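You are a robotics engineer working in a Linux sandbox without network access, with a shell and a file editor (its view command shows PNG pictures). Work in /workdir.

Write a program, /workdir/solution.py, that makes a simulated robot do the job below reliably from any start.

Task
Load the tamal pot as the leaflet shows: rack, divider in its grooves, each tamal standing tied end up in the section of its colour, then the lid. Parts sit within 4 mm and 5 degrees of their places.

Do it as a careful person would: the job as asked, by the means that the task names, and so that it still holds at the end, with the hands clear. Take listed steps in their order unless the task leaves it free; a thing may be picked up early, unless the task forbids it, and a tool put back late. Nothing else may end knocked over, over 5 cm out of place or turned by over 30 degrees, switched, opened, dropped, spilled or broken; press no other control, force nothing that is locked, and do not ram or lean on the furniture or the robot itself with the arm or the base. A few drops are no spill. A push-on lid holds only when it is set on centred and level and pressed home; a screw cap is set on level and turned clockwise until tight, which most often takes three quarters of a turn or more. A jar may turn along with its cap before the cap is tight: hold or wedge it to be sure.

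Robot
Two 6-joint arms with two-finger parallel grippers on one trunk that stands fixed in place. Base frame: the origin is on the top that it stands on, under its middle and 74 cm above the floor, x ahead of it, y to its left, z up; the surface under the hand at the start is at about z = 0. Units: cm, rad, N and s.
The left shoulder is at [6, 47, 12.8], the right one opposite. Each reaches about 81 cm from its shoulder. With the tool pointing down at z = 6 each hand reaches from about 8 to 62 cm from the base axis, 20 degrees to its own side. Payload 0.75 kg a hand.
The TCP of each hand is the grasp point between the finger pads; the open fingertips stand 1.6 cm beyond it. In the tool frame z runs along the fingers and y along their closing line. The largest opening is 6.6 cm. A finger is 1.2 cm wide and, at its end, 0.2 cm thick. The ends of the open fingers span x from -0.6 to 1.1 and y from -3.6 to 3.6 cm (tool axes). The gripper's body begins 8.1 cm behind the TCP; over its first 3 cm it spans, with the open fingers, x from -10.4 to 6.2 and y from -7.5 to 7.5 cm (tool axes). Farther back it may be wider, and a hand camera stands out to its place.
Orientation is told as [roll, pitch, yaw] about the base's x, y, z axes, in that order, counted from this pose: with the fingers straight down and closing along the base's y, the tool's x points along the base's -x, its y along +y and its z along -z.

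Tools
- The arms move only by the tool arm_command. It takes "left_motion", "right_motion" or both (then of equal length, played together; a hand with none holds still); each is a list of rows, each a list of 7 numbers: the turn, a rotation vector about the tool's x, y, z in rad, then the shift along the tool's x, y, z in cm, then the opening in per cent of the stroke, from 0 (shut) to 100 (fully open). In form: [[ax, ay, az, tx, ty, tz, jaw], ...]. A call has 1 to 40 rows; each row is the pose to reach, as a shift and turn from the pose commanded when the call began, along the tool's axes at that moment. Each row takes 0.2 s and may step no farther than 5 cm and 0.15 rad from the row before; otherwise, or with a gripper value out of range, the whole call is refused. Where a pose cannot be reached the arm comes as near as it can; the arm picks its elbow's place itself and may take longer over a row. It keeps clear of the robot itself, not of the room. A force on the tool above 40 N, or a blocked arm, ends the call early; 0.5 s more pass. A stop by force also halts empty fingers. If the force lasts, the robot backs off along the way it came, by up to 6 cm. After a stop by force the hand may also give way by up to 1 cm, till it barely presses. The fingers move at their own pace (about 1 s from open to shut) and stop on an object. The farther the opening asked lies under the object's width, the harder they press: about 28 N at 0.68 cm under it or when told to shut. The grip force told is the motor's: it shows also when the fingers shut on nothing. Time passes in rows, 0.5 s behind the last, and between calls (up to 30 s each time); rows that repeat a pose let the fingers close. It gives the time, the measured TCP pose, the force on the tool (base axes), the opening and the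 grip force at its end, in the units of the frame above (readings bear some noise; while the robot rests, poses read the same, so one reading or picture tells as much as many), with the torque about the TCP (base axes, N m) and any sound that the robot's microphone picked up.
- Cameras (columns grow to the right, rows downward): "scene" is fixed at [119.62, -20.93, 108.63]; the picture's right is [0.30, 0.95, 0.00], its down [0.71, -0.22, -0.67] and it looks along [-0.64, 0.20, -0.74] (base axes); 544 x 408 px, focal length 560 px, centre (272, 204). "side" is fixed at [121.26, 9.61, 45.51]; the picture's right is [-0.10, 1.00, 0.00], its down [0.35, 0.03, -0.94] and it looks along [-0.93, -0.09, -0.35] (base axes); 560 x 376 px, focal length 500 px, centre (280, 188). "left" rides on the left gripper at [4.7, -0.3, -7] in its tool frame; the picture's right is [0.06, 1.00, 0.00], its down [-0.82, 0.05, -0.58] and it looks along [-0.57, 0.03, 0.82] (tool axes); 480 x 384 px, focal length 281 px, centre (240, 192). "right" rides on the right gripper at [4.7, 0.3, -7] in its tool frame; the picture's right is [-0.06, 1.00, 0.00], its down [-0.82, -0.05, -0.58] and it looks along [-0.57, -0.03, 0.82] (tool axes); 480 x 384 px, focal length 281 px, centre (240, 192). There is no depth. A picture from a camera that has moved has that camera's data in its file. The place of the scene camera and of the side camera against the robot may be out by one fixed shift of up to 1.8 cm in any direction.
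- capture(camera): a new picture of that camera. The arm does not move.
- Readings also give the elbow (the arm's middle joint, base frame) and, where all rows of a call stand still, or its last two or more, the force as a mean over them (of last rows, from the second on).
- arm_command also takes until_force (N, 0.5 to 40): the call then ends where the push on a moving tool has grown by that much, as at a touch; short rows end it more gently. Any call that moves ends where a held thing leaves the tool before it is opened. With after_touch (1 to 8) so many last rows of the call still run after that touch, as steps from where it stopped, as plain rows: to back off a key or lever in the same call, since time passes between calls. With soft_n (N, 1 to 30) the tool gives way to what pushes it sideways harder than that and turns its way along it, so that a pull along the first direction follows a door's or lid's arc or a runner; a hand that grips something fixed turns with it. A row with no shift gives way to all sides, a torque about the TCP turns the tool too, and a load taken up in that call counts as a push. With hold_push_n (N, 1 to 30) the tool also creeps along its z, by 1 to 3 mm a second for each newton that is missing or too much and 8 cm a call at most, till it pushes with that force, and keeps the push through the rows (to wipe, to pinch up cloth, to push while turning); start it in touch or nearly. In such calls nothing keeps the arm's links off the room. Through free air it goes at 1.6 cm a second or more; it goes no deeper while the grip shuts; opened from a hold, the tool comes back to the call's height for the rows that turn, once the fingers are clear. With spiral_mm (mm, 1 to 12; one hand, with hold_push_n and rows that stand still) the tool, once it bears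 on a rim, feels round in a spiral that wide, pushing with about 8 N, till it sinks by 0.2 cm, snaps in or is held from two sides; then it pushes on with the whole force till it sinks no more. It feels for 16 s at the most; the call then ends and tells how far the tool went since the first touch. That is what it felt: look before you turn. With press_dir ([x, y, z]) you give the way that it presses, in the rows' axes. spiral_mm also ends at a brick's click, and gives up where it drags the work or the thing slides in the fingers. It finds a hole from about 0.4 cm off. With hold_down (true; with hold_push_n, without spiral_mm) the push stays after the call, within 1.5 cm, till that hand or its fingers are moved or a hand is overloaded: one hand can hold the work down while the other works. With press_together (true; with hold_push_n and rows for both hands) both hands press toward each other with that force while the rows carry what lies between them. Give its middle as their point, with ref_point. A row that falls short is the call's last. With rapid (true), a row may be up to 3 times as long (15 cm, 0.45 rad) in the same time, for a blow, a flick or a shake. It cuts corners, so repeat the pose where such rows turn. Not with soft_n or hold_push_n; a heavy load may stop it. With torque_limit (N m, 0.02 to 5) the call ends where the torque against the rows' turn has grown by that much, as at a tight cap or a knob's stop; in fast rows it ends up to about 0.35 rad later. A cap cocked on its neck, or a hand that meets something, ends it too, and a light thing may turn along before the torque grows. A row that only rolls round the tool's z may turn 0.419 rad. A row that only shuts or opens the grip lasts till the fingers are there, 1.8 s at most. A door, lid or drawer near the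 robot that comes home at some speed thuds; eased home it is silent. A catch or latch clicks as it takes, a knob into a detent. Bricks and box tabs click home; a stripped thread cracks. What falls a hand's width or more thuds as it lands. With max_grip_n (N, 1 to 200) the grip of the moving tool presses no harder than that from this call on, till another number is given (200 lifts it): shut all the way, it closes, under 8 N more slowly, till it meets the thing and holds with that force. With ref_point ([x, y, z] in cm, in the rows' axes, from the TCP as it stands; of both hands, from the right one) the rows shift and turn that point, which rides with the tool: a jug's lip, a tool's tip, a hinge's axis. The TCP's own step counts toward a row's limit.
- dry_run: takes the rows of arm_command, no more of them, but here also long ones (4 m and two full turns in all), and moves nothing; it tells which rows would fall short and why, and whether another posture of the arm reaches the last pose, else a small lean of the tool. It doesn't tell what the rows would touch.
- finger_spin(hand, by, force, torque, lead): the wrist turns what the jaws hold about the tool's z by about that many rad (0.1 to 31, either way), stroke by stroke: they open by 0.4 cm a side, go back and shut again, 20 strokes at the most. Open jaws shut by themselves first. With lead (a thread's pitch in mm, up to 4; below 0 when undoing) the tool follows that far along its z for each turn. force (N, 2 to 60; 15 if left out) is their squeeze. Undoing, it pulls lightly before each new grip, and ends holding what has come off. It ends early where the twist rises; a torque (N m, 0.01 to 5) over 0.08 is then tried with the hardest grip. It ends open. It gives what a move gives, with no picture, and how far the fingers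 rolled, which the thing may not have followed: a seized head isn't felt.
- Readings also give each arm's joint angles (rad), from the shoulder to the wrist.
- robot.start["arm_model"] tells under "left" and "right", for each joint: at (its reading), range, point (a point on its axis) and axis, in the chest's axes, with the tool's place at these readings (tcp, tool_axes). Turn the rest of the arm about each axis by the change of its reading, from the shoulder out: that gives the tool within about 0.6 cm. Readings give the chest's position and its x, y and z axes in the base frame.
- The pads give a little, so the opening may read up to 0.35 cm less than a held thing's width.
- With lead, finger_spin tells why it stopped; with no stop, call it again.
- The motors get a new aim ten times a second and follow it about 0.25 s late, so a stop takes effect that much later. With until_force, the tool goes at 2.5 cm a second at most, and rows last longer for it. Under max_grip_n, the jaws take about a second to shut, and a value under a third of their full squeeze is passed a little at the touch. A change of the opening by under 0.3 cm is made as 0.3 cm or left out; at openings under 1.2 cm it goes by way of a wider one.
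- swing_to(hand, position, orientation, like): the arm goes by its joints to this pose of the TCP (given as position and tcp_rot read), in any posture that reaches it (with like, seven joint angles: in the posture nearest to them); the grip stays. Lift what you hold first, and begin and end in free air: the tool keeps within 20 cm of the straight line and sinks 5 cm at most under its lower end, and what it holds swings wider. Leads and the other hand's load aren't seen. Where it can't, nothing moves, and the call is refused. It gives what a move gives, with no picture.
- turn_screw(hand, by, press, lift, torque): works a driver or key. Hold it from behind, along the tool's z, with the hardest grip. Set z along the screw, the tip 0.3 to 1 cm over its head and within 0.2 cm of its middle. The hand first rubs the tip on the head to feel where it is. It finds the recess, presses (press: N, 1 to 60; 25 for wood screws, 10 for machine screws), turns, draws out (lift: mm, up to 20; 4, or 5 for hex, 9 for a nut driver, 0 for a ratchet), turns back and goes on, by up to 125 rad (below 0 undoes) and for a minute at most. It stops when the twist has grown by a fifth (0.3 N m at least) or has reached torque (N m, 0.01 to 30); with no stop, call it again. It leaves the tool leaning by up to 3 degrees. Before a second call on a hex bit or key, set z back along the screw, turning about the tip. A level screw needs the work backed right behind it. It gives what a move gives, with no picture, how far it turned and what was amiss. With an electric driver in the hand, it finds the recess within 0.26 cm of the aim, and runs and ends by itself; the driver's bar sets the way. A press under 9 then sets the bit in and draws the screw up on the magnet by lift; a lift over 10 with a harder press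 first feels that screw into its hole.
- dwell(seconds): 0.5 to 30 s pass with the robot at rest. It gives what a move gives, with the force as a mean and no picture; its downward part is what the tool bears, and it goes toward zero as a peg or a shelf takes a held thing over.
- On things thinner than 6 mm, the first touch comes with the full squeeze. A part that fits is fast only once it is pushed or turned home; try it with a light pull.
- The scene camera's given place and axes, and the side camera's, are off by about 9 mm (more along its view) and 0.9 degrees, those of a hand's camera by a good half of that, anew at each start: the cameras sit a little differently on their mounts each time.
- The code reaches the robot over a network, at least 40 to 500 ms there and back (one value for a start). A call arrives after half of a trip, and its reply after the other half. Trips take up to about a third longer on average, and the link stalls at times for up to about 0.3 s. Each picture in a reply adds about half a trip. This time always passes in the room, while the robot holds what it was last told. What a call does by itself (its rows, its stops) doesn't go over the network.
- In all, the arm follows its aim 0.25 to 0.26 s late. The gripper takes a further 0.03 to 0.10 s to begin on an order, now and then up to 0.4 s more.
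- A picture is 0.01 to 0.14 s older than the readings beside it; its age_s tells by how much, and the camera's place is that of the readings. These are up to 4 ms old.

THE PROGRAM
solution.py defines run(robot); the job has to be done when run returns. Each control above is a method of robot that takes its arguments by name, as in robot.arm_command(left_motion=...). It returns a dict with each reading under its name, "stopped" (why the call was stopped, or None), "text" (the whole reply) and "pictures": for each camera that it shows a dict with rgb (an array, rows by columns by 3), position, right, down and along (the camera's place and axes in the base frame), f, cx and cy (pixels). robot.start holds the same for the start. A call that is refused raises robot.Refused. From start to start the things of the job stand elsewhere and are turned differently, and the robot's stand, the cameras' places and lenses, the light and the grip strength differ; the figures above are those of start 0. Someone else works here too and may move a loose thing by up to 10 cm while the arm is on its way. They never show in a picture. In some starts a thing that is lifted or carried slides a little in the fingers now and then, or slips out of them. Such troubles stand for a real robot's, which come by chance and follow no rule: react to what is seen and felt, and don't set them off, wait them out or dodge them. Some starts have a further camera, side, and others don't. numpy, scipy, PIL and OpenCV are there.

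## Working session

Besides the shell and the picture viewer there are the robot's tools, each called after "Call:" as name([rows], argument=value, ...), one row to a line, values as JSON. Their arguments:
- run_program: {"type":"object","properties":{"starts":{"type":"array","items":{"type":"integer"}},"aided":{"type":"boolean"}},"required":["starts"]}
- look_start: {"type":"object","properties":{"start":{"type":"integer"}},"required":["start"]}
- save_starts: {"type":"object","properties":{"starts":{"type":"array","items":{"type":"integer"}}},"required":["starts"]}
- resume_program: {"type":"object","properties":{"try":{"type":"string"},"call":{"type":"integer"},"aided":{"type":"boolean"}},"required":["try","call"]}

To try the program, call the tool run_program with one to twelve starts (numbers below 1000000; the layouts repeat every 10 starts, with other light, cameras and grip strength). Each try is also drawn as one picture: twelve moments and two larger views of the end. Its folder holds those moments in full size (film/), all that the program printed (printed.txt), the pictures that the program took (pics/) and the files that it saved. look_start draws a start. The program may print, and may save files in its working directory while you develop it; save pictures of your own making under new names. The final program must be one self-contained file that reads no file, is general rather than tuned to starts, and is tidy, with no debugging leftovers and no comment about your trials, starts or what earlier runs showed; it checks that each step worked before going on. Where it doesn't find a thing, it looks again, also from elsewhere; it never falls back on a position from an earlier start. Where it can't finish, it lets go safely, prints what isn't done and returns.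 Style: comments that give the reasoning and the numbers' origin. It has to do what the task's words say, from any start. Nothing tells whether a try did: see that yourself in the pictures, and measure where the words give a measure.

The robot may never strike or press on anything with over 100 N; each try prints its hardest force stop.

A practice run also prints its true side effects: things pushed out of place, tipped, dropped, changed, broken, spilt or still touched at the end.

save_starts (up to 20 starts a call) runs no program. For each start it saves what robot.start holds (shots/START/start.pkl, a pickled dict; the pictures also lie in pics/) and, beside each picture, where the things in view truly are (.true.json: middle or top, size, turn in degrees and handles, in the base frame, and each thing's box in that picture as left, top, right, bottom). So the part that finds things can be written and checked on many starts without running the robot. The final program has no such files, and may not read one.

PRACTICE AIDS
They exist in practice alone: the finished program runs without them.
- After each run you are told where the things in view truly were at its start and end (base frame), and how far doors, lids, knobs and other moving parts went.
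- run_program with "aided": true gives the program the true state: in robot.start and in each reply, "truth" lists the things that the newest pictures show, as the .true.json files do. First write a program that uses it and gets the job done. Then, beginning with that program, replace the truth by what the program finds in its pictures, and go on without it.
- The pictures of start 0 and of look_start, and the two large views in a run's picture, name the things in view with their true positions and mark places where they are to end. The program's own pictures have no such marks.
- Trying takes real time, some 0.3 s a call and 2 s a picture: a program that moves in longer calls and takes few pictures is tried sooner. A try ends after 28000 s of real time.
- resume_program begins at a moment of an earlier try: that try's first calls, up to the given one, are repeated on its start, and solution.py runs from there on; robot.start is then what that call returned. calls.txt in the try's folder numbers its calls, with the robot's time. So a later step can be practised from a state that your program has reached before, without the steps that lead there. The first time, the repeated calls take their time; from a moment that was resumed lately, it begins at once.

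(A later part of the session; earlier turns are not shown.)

View /workdir/tmp/m.png

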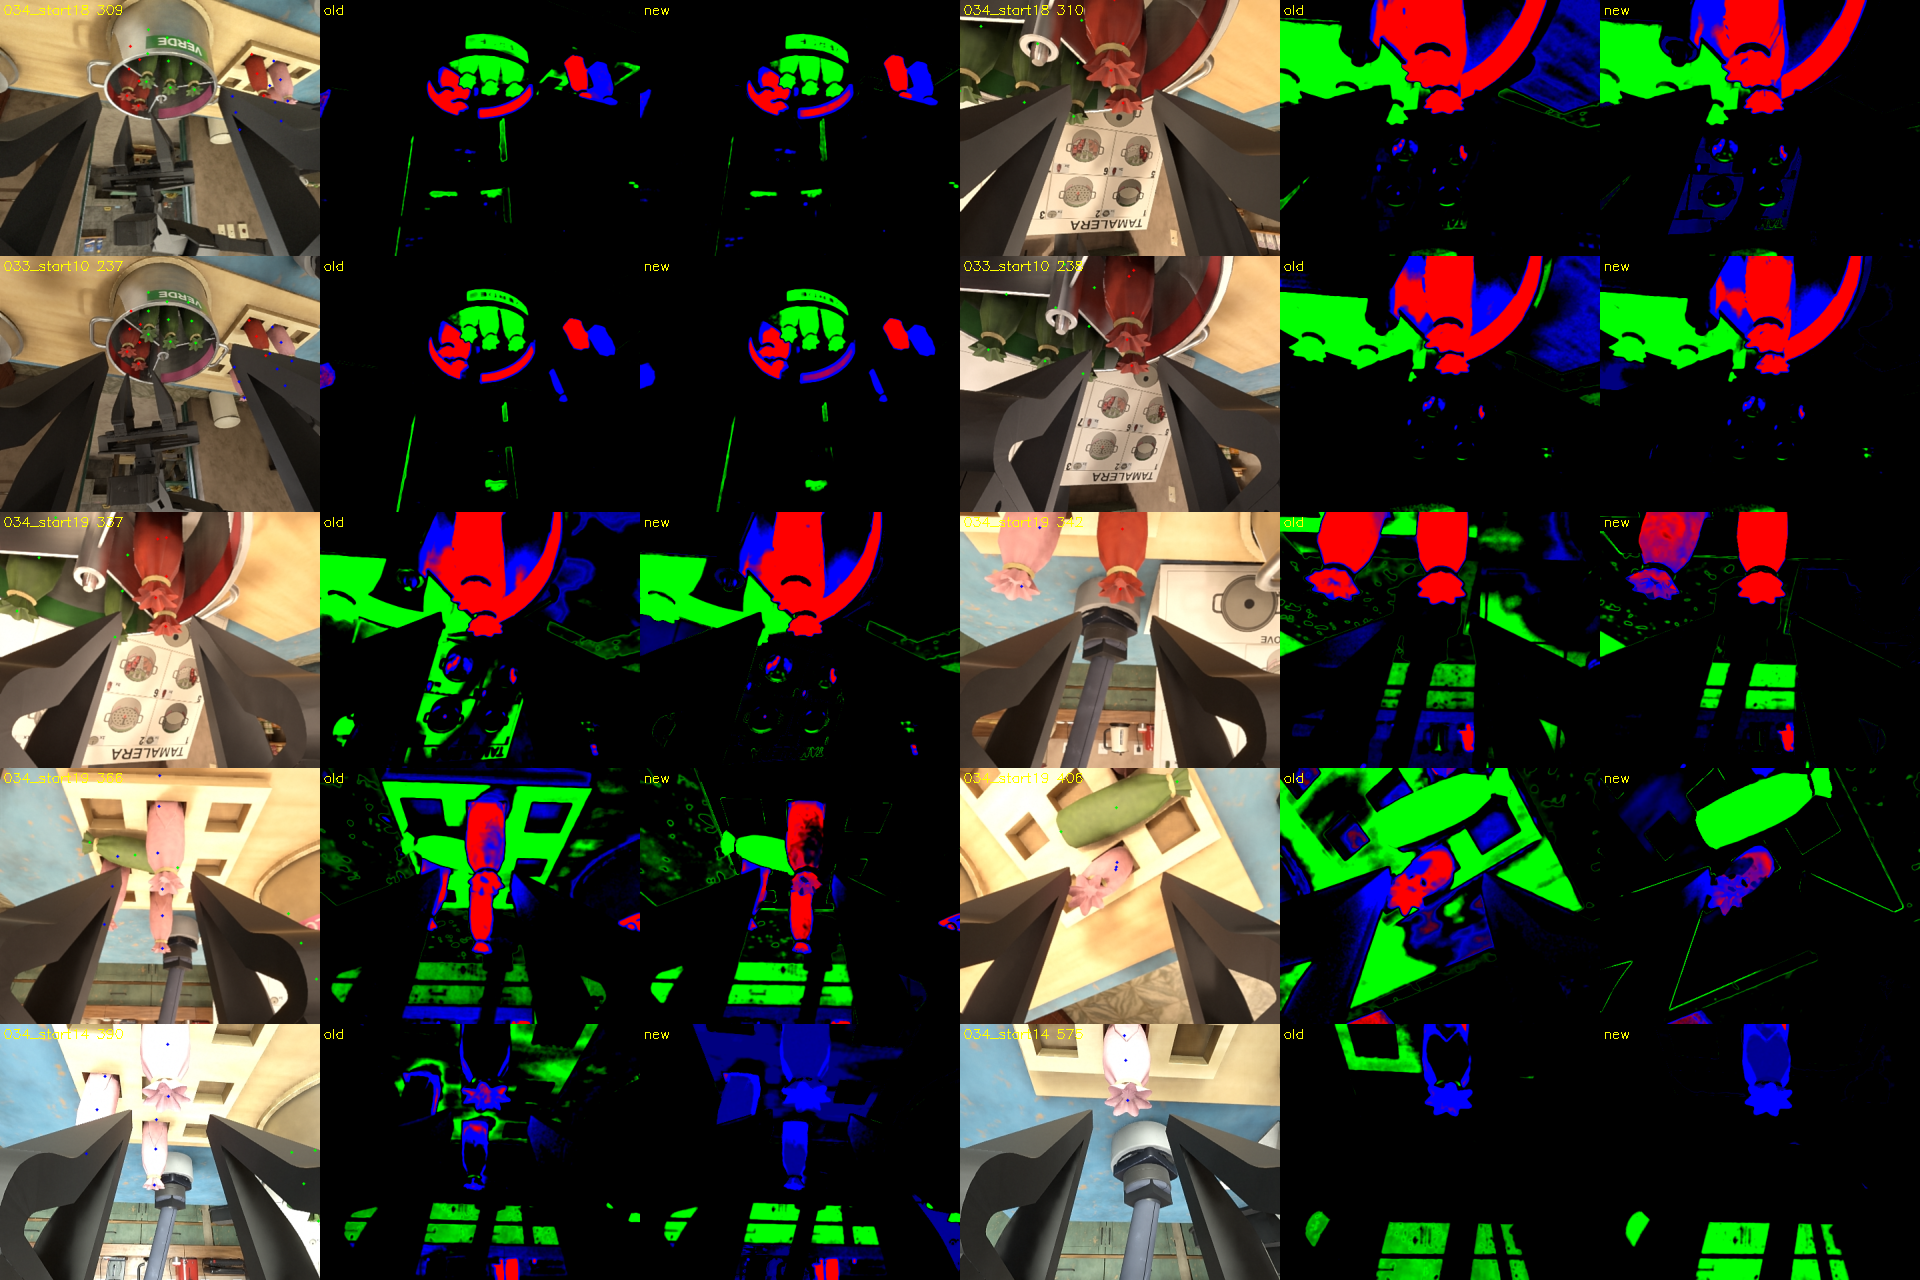

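```bash
cd /workdir && ls && wc -l src/* && cat src/p4_sight*
```

```text
__pycache__
dev
final.sh
mk.sh
mont.py
pics
runs
shots
solution.py
src
start0
summ.py
tmp
    10 src/p0_doc.py
   156 src/p1_geom.py
   137 src/p2_state.py
   401 src/p3_shapes.py
   421 src/p4_sight.py
   179 src/p5_arm.py
   221 src/p6_plan.py
   290 src/p7_scout.py
   336 src/p8_job.py
  2151 total


# ---------------------------------------------------------------- pictures

def sample(image, at):
    """Bilinear samples at pixel places (..., n, 2)."""
    at = np.asarray(at, np.float32)
    flat = at.reshape(-1, at.shape[-2], 2)
    values = cv2.remap(image, flat[..., 0], flat[..., 1], cv2.INTER_LINEAR, borderMode=cv2.BORDER_REPLICATE)
    return values.reshape(*at.shape[:-1], -1)


def blur(image, sigma):
    return cv2.GaussianBlur(image, (0, 0), sigma)


def chroma(rgb):
    """Red and blue against green, with the cameras' tone curve undone, so that shade changes neither."""
    logs = np.log(rgb + 0.02) + 2.5 * rgb
    return logs[..., ::2] - logs[..., 1:2]


def step_strength(slope, kind):
    """How much a slope of (grey, blush, warmth) along the outward normal looks like that kind of step."""
    if kind == ANY:
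        return norm(slope)
    channel, sign = {DARK: (0, 1), BRIGHT: (0, -1), REDDISH: (1, -1), GREENISH: (1, 1)}[kind]
    return sign * slope[..., channel]


Still = collections.namedtuple("Still", "pose")


class Picture:
    # Grey; blush, which is about zero on steel and on wood whatever the light's cast, above zero on
    # red and pink and below on green; and warmth, which tells wood from steel.
    CHANNELS = np.array([[0.33, 0.34, 0.33], [0.85, -1.35, 0.5], [0.7, 0.0, -0.7]], np.float32)
    FAINT = 0.008       # the least slope per pixel that is not grain, with mid grey at 0.5

    def __init__(self, data, camera, fingers=None):
        self.camera, self.fingers = camera, fingers
        self.f, self.centre = data["f"], np.array([data["cx"], data["cy"]]) - 0.5
        self.rgb = data["rgb"].astype(np.float32) / 255
        self.size = np.array(self.rgb.shape[1::-1])
        self.channels = blur(self.rgb @ self.CHANNELS.T, 0.6) * np.float32(0.75 / np.percentile(self.rgb, 90))
        self.wood, self.maps = np.median(camera.wood, axis=0).astype(np.float32), {}

    def still(self):
        """Keep the picture good for searches after its camera has moved on."""
        self.clear(self.centre)
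        self.camera = Still(self.camera.pose)
        return self

    def pixels(self, seen):
        """Pixel places of points in the camera's own frame."""
        return self.f * seen[..., :2] / np.maximum(seen[..., 2:], 0.3) + self.centre

    def project(self, points):
        return self.pixels(self.camera.pose.inverse()(points))

    def clear(self, at, margin=4):
        """Which pixel places lie in the picture and off the fingers."""
        if "clear" not in self.maps:
            free = np.zeros(self.size[::-1], np.uint8)
            free[1:-1, 1:-1] = 1
            for solid in self.fingers.solids() if self.fingers else ():
                hull = cv2.convexHull(self.pixels(self.camera.local.inverse()(solid)).astype(np.int32))
                cv2.fillConvexPoly(free, hull, 0)
            self.maps["clear"] = cv2.erode(free, np.ones((2 * margin + 1,) * 2, np.uint8)) > 0
        return self.maps["clear"][self.cells(at)]

    def cells(self, at):
        column, row = np.moveaxis(np.clip(np.rint(at), 0, self.size - 1).astype(int), -1, 0)
        return row, column

    def husks(self):
        """For each husk, from 0 to 1: how surely each pixel has its colour, and how well it may have it.

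        Counted from the wood's, the chroma is about (-0.7, -0.15) for green, (1.25, 0.3) for red,
        (0.35, 0.65) for pink, (-0.4, 0.65) for steel and paper, and (-1.0, 1.0) for the table.
        """
        soft = blur(self.rgb, 1.0)
        red, blue = np.moveaxis(chroma(soft) - self.wood, -1, 0)
        blush = 0.85 * red + 0.52 * blue
        # Where the red channel clips, the blue one still tells red from pink; in full glare pink turns white.
        clipped = np.clip((soft[..., 0] - 0.93) / 0.05, 0, 1)
        deep = (1 - clipped) * (red - 0.3 * blue - 0.47) + clipped * (0.47 - blue)
        margins = ([np.minimum(-0.27 - blush, 0.55 - blue) - clipped] * 2,
                   [np.minimum(blush - 0.45, deep + doubt) for doubt in (0, 0.15)],
                   [np.minimum(blush - 0.25 + glare * clipped, -deep) for glare in (0.12, 0.5)])
        return [np.clip(0.5 + np.dstack(pair) / 0.18, 0, 1) for pair in margins]

    def moved(self, image, way):
        """The image as it is that many pixels away from each pixel."""
        return cv2.warpAffine(image, np.float32([[1, 0, -way[0]], [0, 1, -way[1]]]), self.size)

    def darkness(self, radius):
        """How much darker each pixel is than all that surrounds it at a little over that radius."""
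        size = 2 * int(np.ceil(1.3 * radius + 1.5)) + 1
        if ("dark", size) not in self.maps:
            grey = blur(self.channels[..., 0], max(0.5, 0.3 * radius))
            around = cv2.morphologyEx(grey, cv2.MORPH_CLOSE, cv2.getStructuringElement(cv2.MORPH_ELLIPSE, (size, size)))
            self.maps["dark", size] = 1 - grey / (around + 1e-3)
        return self.maps["dark", size]

    def likeness(self, kind, direction, slack):
        """From 0 to 255: an outline of that kind, with its normal in that sixteenth, passes within slack pixels."""
        if kind >= HUSK and (direction or slack):
            return self.likeness(kind, 0, 0)
        if (kind, direction, slack) not in self.maps:
            if "slopes" not in self.maps:
                soft = blur(self.channels, 0.7)
                self.maps["slopes"] = [cv2.Sobel(soft, -1, *d, scale=0.125) for d in ((1, 0), (0, 1))]
            c, s = heading(direction * 22.5)[:2].astype(np.float32)
            dx, dy = self.maps["slopes"]
            if kind >= HUSK:
                match = self.husks[kind - HUSK][..., 1]
            elif kind == DOT:
                match = np.clip(self.darkness(direction) / 0.3, 0, 1)
            elif kind == LINE:
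                sides = [self.moved(self.channels[..., 0], (k * c, k * s)) for k in (-2.5, 2.5)]
                ends = [self.moved(self.channels[..., 0], (-k * s, k * c)) for k in (-1.5, 1.5)]
                match = np.clip((np.minimum(*ends) - np.maximum(*sides)) / 0.05, 0, 1)
            elif kind >= HUSK_EDGE:
                inside, outside = (self.moved(self.husks[kind - HUSK_EDGE], (k * c, k * s)) for k in (-2.5, 1.5))
                match = (inside * (1 - outside)).max(axis=-1)
            else:
                across, along = step_strength(c * dx + s * dy, kind), step_strength(c * dy - s * dx, kind)
                match = np.maximum(across, 0) ** 2 / (across ** 2 + 6 * along ** 2 + (1.5 * self.FAINT) ** 2)
            self.maps[kind, direction, slack] = cv2.dilate((255 * match + 0.5).astype(np.uint8), np.ones((2 * slack + 1,) * 2, np.uint8))
        return self.maps[kind, direction, slack]

    def find_edges(self, at, normals, kinds, reach):
        """For each place, the offset along its normal to the best edge of its kind, and that edge's strength."""
        offsets = np.arange(-reach - 2.5, reach + 2.6, 0.5)
        line = at[:, None] + offsets[None, :, None] * normals[:, None]
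        beside = normals[:, None, ::-1] * [1, -1]
        profile = sum(sample(self.channels, line + k * beside) for k in (-1.5, 0, 1.5)) / 3
        slope = (profile[:, 7:-3] - profile[:, 3:-7]) / 2
        strength = np.zeros(slope.shape[:2])
        for kind in set(kinds):
            if kind == LINE:
                grey = profile[kinds == kind, :, 0]
                middle, left, right = grey[:, 5:-5], grey[:, :-10], grey[:, 10:]
                strength[kinds == kind] = (middle - (left + right) / 2) / 2 * (middle > np.maximum(left, right))
            elif kind >= HUSK_EDGE:
                # A bright background bleeds into the husk's colour, so the step tells the edge's place.
                husk = sample(self.husks[kind - HUSK_EDGE], line[kinds == kind])
                leaves = (husk[:, :-10] * (1 - 0.7 * husk[:, 8:-2])).max(axis=-1)
                strength[kinds == kind] = (norm(slope[kinds == kind]) + self.FAINT) * leaves
            else:
                strength[kinds == kind] = step_strength(slope[kinds == kind], kind)
        offsets = offsets[6:-6]
        before, peak, after = strength[:, :-2], strength[:, 1:-1], strength[:, 2:]
        # Of several edges, a nearer one may be fainter.
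        merit = np.where((peak >= before) & (peak > after), peak, 0) * np.exp(-(offsets / reach) ** 2)
        best = np.arange(len(at)), merit.argmax(axis=1)
        between = 0.25 * (before[best] - after[best]) / np.minimum(before[best] - 2 * peak[best] + after[best], -1e-9)
        return offsets[best[1]] + between, np.where(merit[best] > 0, peak[best], 0)

    def find_dots(self, at, radius):
        """The middle of the dark spot at each place, and how dark it is."""
        darkness = self.darkness(np.median(radius))
        steps = np.linspace(-1, 1, 11)
        disc = np.array([p for p in itertools.product(steps, steps) if np.hypot(*p) <= 1])
        window = disc * (1.2 * radius + 2)[:, None, None]
        for _ in range(4):
            values = sample(darkness, at[:, None] + window)[..., 0]
            depth = values.max(axis=1)
            weight = np.maximum(values - 0.35 * depth[:, None], 0) + 1e-9
            at = at + np.einsum("nk,nkc->nc", weight, window) / weight.sum(axis=1)[:, None]
        return at, depth


class Sight:
    """Finds things in pictures by their outlines, and feeds what it measures to the belief."""
    HOLE = 0.35         # radius of the rack's holes, and about that of the hub's bore

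    def __init__(self, belief, things, arms):
        self.belief, self.things, self.arms = belief, things, arms

    def hidden(self, picture, thing, points):
        """Which points lie behind the other things or behind an arm."""
        eye, hidden = picture.camera.pose.t, np.zeros(len(points), bool)
        for other in self.things:
            if other is not thing:
                into = other.pose.inverse()
                hidden |= other.hides(into(eye), into(points))
        for arm in self.arms:
            if arm.fingers is not picture.fingers:
                hidden |= passes(eye, points, arm.balls(arm.hand.q, arm.hand.gap) * [1, 1, 1, 0.85])
        return hidden

    def sample_wood(self, picture, pot):
        """Learn the camera's cast from the board round the pot, where it is neither dark nor clipped."""
        points = pot.pose(np.vstack([ring(radius, 0, np.arange(0, 360, 6)) for radius in (10, 11, 12, 13)]))
        at = picture.project(points)
        rgb = picture.rgb[picture.cells(at)]
        good = picture.clear(at) & ~self.hidden(picture, None, points) & (rgb[:, 0] > 0.3) & (rgb[:, 0] < 0.96)
        picture.camera.wood = np.vstack([picture.camera.wood, chroma(rgb[good])])

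    def visible(self, picture, thing, pose):
        """The part of the thing's outline, at that pose, which nothing known hides."""
        eye = pose.inverse()(picture.camera.pose.t)
        outline = thing.outline(eye)
        outline.keep(outline.points[:, 2] > thing.sunk(pose))
        return outline.keep(~thing.hides(eye, outline.points) & ~self.hidden(picture, thing, pose(outline.points)))

    @staticmethod
    def drawn(picture, outline, pose):
        """The outline's pixel places, outward normals and depths."""
        seen = picture.camera.pose.inverse() @ pose
        points = seen(outline.points)
        at = picture.pixels(points)
        along = unit(picture.pixels(seen(outline.points + 0.01 * unit(outline.tangents))) - at)
        normals = along[:, ::-1] * [1, -1]
        outward = picture.pixels(seen(outline.points + 0.01 * outline.outward)) - at
        return at, normals * np.where(np.sum(normals * outward, axis=1) < 0, -1, 1)[:, None], points[:, 2]

    def scores(self, picture, thing, pose, shifts, slack):
        """How well the outline matches at each shift of that pose, from 0 to 1."""
        outline = self.visible(picture, thing, pose)
        if not len(outline.points):
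            return np.zeros(len(shifts))
        _, normals, depth = self.drawn(picture, outline, pose)
        slack = max(slack, min(3, int(thing.ROUGH * picture.f / max(np.median(depth), 1))))
        at = picture.project(pose(outline.points)[:, None] + shifts)
        clear = np.ones(at.shape[:2], bool) if thing is picture.fingers else picture.clear(at)
        rows, columns = picture.cells(at)
        directions = np.rint(np.degrees(np.arctan2(normals[:, 1], normals[:, 0])) / 22.5).astype(int)
        directions %= np.where(np.isin(outline.kind, (ANY, LINE)), 8, 16)
        sizes = np.clip(np.rint(self.HOLE * picture.f / np.maximum(depth, 1)), 1, 12).astype(int)
        directions = np.where(outline.kind < DOT, directions, sizes)
        match = np.zeros(clear.shape)
        for kind, direction in set(zip(outline.kind, directions)):
            i = (outline.kind == kind) & (directions == direction)
            match[i] = picture.likeness(kind, direction, slack)[rows[i], columns[i]] * clear[i] / 255
        # A few points that match by chance must not beat a whole outline.
        edge = outline.kind < HUSK
        score = match[edge].sum(axis=0) / (clear[edge].sum(axis=0) + 0.15 * edge.sum() + 8)
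        return score if edge.all() else score * (match[~edge].sum(axis=0) + 0.5) / (clear[~edge].sum(axis=0) + 1)

    def search(self, picture, thing, pose, reach, swing=0.0, coarse=False, taken=()):
        """The best match within reach (cm) and swing (degrees) of a standing pose: (score, pose)."""
        per_pixel = norm(pose.t - picture.camera.pose.t) / picture.f
        while True:
            slack = int(np.clip(np.ceil(reach / per_pixel / 25), 1, 4)) + (coarse and thing.SYMMETRY == 360)
            step = 1.5 * slack * per_pixel
            line = np.arange(-np.ceil(reach / step), np.ceil(reach / step) + 1) * step
            shifts = np.array([(x, y, 0) for x in line for y in line if np.hypot(x, y) <= reach + step])
            turn_step = np.degrees(1.3 * step / thing.SPAN)
            yaws = np.linspace(-swing, swing, 2 * int(np.ceil(swing / turn_step)) + 1)
            poses = [Pose(turn_z(yaw) @ pose.R, pose.t) for yaw in yaws]
            table = np.array([self.scores(picture, thing, p, shifts, slack) for p in poses])
            for other in taken:
                table[:, norm((pose.t + shifts - other.pose.t)[:, :2]) < thing.GIRTH + other.GIRTH] = 0
            # Slack makes the top flat; its middle is the answer.
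            i, j = np.unravel_index(table.argmax(), table.shape)
            near = (table >= 0.97 * table[i, j]) & (norm(shifts - shifts[j]) < 2.5 * step) \
                & (np.abs(np.arange(len(yaws)) - i) <= 2)[:, None]
            rows, columns = np.nonzero(near)
            pose = Pose(turn_z(yaws[rows].mean()) @ pose.R, pose.t + shifts[columns].mean(axis=0))
            if slack == 1 or coarse:
                return table[i, j], pose
            reach, swing = 3 * step, min(swing, 2 * turn_step)

    def scan(self, picture, thing, centre, reach, yaw=0.0, count=3):
        """The best separate matches of a standing thing anywhere within reach of a place, best first."""
        eye = picture.camera.pose.t
        tile = min(reach, 0.11 * norm(centre - eye) + 2)
        line = np.arange(-np.ceil(reach / tile), np.ceil(reach / tile) + 1) * 1.4 * tile
        places = np.array([(centre[0] + x, centre[1] + y, thing.GROUND) for x in line for y in line
                           if np.hypot(x, y) < reach + 0.3 * tile])
        at = picture.project(places + 4 * UP)
        edge = 0.7 * picture.f * tile / norm(places - eye)[:, None]
        in_view = np.all((at > -edge) & (at < picture.size + edge), axis=1)
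        taken = [other for other in self.things if other is not thing]
        found = [self.search(picture, thing, Pose(turn_z(yaw), place), tile, thing.SYMMETRY / 2, True, taken) for place in places[in_view]]
        found = sorted(found, key=lambda match: -match[0])[:2 * count]
        found = [self.search(picture, thing, pose, 0.15 * tile, min(thing.SYMMETRY, 60 / thing.SPAN), taken=taken)
                 for _, pose in found]
        best = []
        for score, pose in sorted(found, key=lambda match: -match[0]):
            if all(norm(pose.t - other.t) > 3 for _, other in best):
                best.append((score, pose))
        return best[:count]

    def best(self, pictures, thing, poses, shifts, slack, cost=0.0):
        """The best match in all pictures of one of the poses at one of the shifts: (score, pose).

        The cost, by pose and shift, decides between matches that are nearly as good.
        """
        table = np.mean([[self.scores(picture, thing, pose, shifts, slack) for pose in poses] for picture in pictures], axis=0)
        i, j = np.unravel_index((table * (1 - cost)).argmax(), table.shape)
        return table[i, j], poses[i].shifted(shifts[j])

    def climb(self, pictures, thing, pose, slack):
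        """Shift and turn a pose about its middle, in steps that suit the slack, as long as the match improves."""
        step = 0.15 * slack
        shifts = step * grid(*[range(-2, 3)] * 3)
        for _ in range(6):
            axes = pose.R.T[:2 + (thing.SPAN > 1 and thing.SYMMETRY > 0)]
            poses = [pose] + [pose.swung(axis * step / max(3.5, thing.SPAN), pose(thing.HEIGHT / 2 * UP)) for axis in (*axes, *-axes)]
            cost = 0.002 * (norm(shifts) / step + (np.arange(len(poses)) > 0)[:, None])
            before, (score, pose) = pose, self.best(pictures, thing, poses, shifts, slack, cost)
            if np.allclose(pose.t, before.t):
                break
        return score, pose

    def husk_poses(self, pictures, tamal, centre, reach):
        """Rough poses for a tamal in any attitude: along the space that all pictures show in its colour."""
        line, heights = np.arange(-reach, reach, 0.5), np.arange(0.5, 18, 0.5)
        cells = grid(centre[0] + line, centre[1] + line, heights)
        husk = np.array([picture.husks[tamal.number][picture.cells(picture.project(cells))] > 0.5 for picture in pictures])
        some = np.flatnonzero(husk[..., 0].sum(axis=0) >= 2)
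        # A picture tells nothing of a cell that is hidden, or that lies before a known tamal of that colour.
        known = np.reshape([(*other.pose(z * UP), 2.2) for other in self.things for z in range(1, 11)
                            if other.name == tamal.name], (-1, 4))
        tells = np.array([picture.clear(picture.project(cells[some])) & ~self.hidden(picture, tamal, cells[some])
                          & ~passes(picture.camera.pose.t, cells[some], known, beyond=True) for picture in pictures])
        solid = np.zeros(len(cells), bool)
        solid[some] = (tells.sum(axis=0) >= 2) & np.all(husk[:, some, 1] | ~tells, axis=0)
        labels = ndimage.label(ndimage.binary_dilation(solid.reshape(len(line), len(line), -1)))[0].ravel() * solid
        sizes = np.bincount(labels)
        for label in [k for k in np.argsort(-sizes) if k and sizes[k] > 25][:3]:
            lump = cells[labels == label]
            middle, longest = lump.mean(axis=0), np.linalg.eigh(np.cov(lump.T))[1][:, -1]
            for axis in (longest, -longest, UP):
                level = heading(bearing(axis) + 90)
                R, top = np.c_[level, np.cross(axis, level), axis], np.percentile((lump - middle) @ axis, 97)
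                # Either all of it shows, or only the tied end.
                yield from (Pose(R, middle - back * axis) for back in (4.5, tamal.HEIGHT - top))

    def fallen_poses(self, pictures, part):
        """Rough poses for a steel part that may have come to lie at any height below where it was last known."""
        last, line = part.pose, np.arange(-6, 6.1, 0.8)
        tilts = [np.radians(tilt) * heading(way) for tilt in (14, 28) for way in range(0, 360, 45)] + [0 * UP]
        for z in np.arange(last.t[2], 0, -1.2):
            level = Pose(turn_z(last.yaw), (*last.t[:2], z))
            poses = [level.swung(tilt, level(part.HEIGHT / 2 * UP)) for tilt in tilts]
            yield self.best(pictures, part, poses, grid(line, line, [0]), 4)[1]

    def hunt(self, pictures, part, centre, reach):
        """The best match of a part in any attitude, in pictures from several sides: (score, pose)."""
        rough = self.husk_poses(pictures, part, centre, reach) if isinstance(part, Tamal) else self.fallen_poses(pictures, part)
        matches = [(0.0, pose) for pose in (part.pose, part.origin, *rough) if pose]
        for slack, turns, keep in ((4, [0], 4), (2, [0], 2), (1, {0, part.SYMMETRY / 2}, 1)):
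            matches = [self.climb(pictures, part, pose @ Pose(turn_z(by)), slack) for _, pose in matches for by in turns]
            # Few things come to rest on their heads, so that takes a clearly better match.
            matches = sorted(matches, key=lambda match: -match[0] * (0.85 if match[1].tilt > 120 else 1))[:keep]
        return matches[0]

    def measure(self, picture, thing, pose, reach):
        """Pair outline points with what is found within reach (pixels) of them."""
        outline = self.visible(picture, thing, pose)
        at, _, depth = self.drawn(picture, outline.keep(outline.kind < HUSK), pose)
        if thing is picture.fingers:
            outline.keep(np.all((at > 4) & (at < picture.size - 5), axis=1))
        else:
            outline.keep(picture.clear(at) & (depth > 1))
        at, normals, depth = self.drawn(picture, outline, pose)
        edge, dot = outline.kind != DOT, outline.kind == DOT
        found, good = at.copy(), np.zeros(len(at), bool)
        if edge.any():
            offset, strength = picture.find_edges(at[edge], normals[edge], outline.kind[edge], reach)
            found[edge] += offset[:, None] * normals[edge]
            good[edge] = strength > picture.FAINT
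        if dot.any():
            found[dot], darkness = picture.find_dots(at[dot], self.HOLE * picture.f / depth[dot])
            good[dot] = darkness > 0.15
        # A dot is measured twice, along both axes of the picture.
        rows = np.r_[np.flatnonzero(good), np.flatnonzero(good & dot)]
        normals[dot] = [1, 0]
        normals = normals[rows]
        normals[good.sum():] = [0, 1]
        return dict(thing=thing, points=outline.points[rows], found=found[rows], normals=normals,
                    curve=outline.curve[rows], dot=dot[rows], expected=len(at) + dot.sum(),
                    near=np.maximum(1.2, thing.ROUGH * picture.f / depth[rows]))

    def misses(self, picture, pairs):
        """The pixel misses of the pairs, and how each unknown would shrink them."""
        camera, camera_twists = picture.camera.locate()
        pose, twists = pairs["thing"].frame.locate()
        points = pose(pairs["points"])
        seen = camera.inverse()(points)
        normals = pairs["normals"]
        miss = np.sum((pairs["found"] - picture.pixels(seen)) * normals, axis=1)
        way = np.c_[normals, -np.sum(normals * seen[:, :2], axis=1) / seen[:, 2]] * picture.f / seen[:, 2:]
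        way = way @ camera.R.T
        return miss, np.c_[np.cross(points, way), way] @ (twists - camera_twists)

    def fit(self, picture, thing, pose):
        """Update the belief from a thing's outline near that pose.

        Gives the share of the outline that matches, and by how many spreads the belief had to move.
        """
        belief = self.belief
        prior, certainty = belief.x.copy(), np.linalg.inv(belief.P)
        for reach, tolerance in ((5.0, 4.0), (3.0, 1.5), (2.0, 1.0)):
            pairs = self.measure(picture, thing, pose, reach)
            if len(pairs["points"]) < 9:
                return 0.0, 0.0
            for iteration in range(4):
                miss, J = self.misses(picture, pairs)
                # The guess may lie far from the belief, so at first no pair counts as an outlier.
                trust = np.ones(len(miss)) if reach == 5.0 and iteration == 0 else 1 / (1 + (miss / tolerance) ** 2) ** 2
                weight = trust / np.where(pairs["dot"], 0.4, 0.6) ** 2
                A = certainty + J.T @ (weight[:, None] * J)
                b = certainty @ (prior - belief.x) + J.T @ (weight * miss)
                # Blur shifts a whole edge alike, by some 0.4 pixels: many points on it don't average that out.
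                for curve in set(pairs["curve"][~pairs["dot"]]):
                    w = weight * (pairs["curve"] == curve)
                    common = 1 / (w.sum() + 1 / 0.4 ** 2)
                    A -= common * np.outer(w @ J, w @ J)
                    b -= common * (w @ J) * (w @ miss)
                belief.x += np.linalg.solve(A, b)
            pose = thing.pose
        belief.P = np.linalg.inv(A)
        share = np.sum(np.abs(self.misses(picture, pairs)[0]) < pairs["near"]) / (pairs["expected"] + 4)
        return share, np.sqrt((belief.x - prior) @ certainty @ (belief.x - prior))
```

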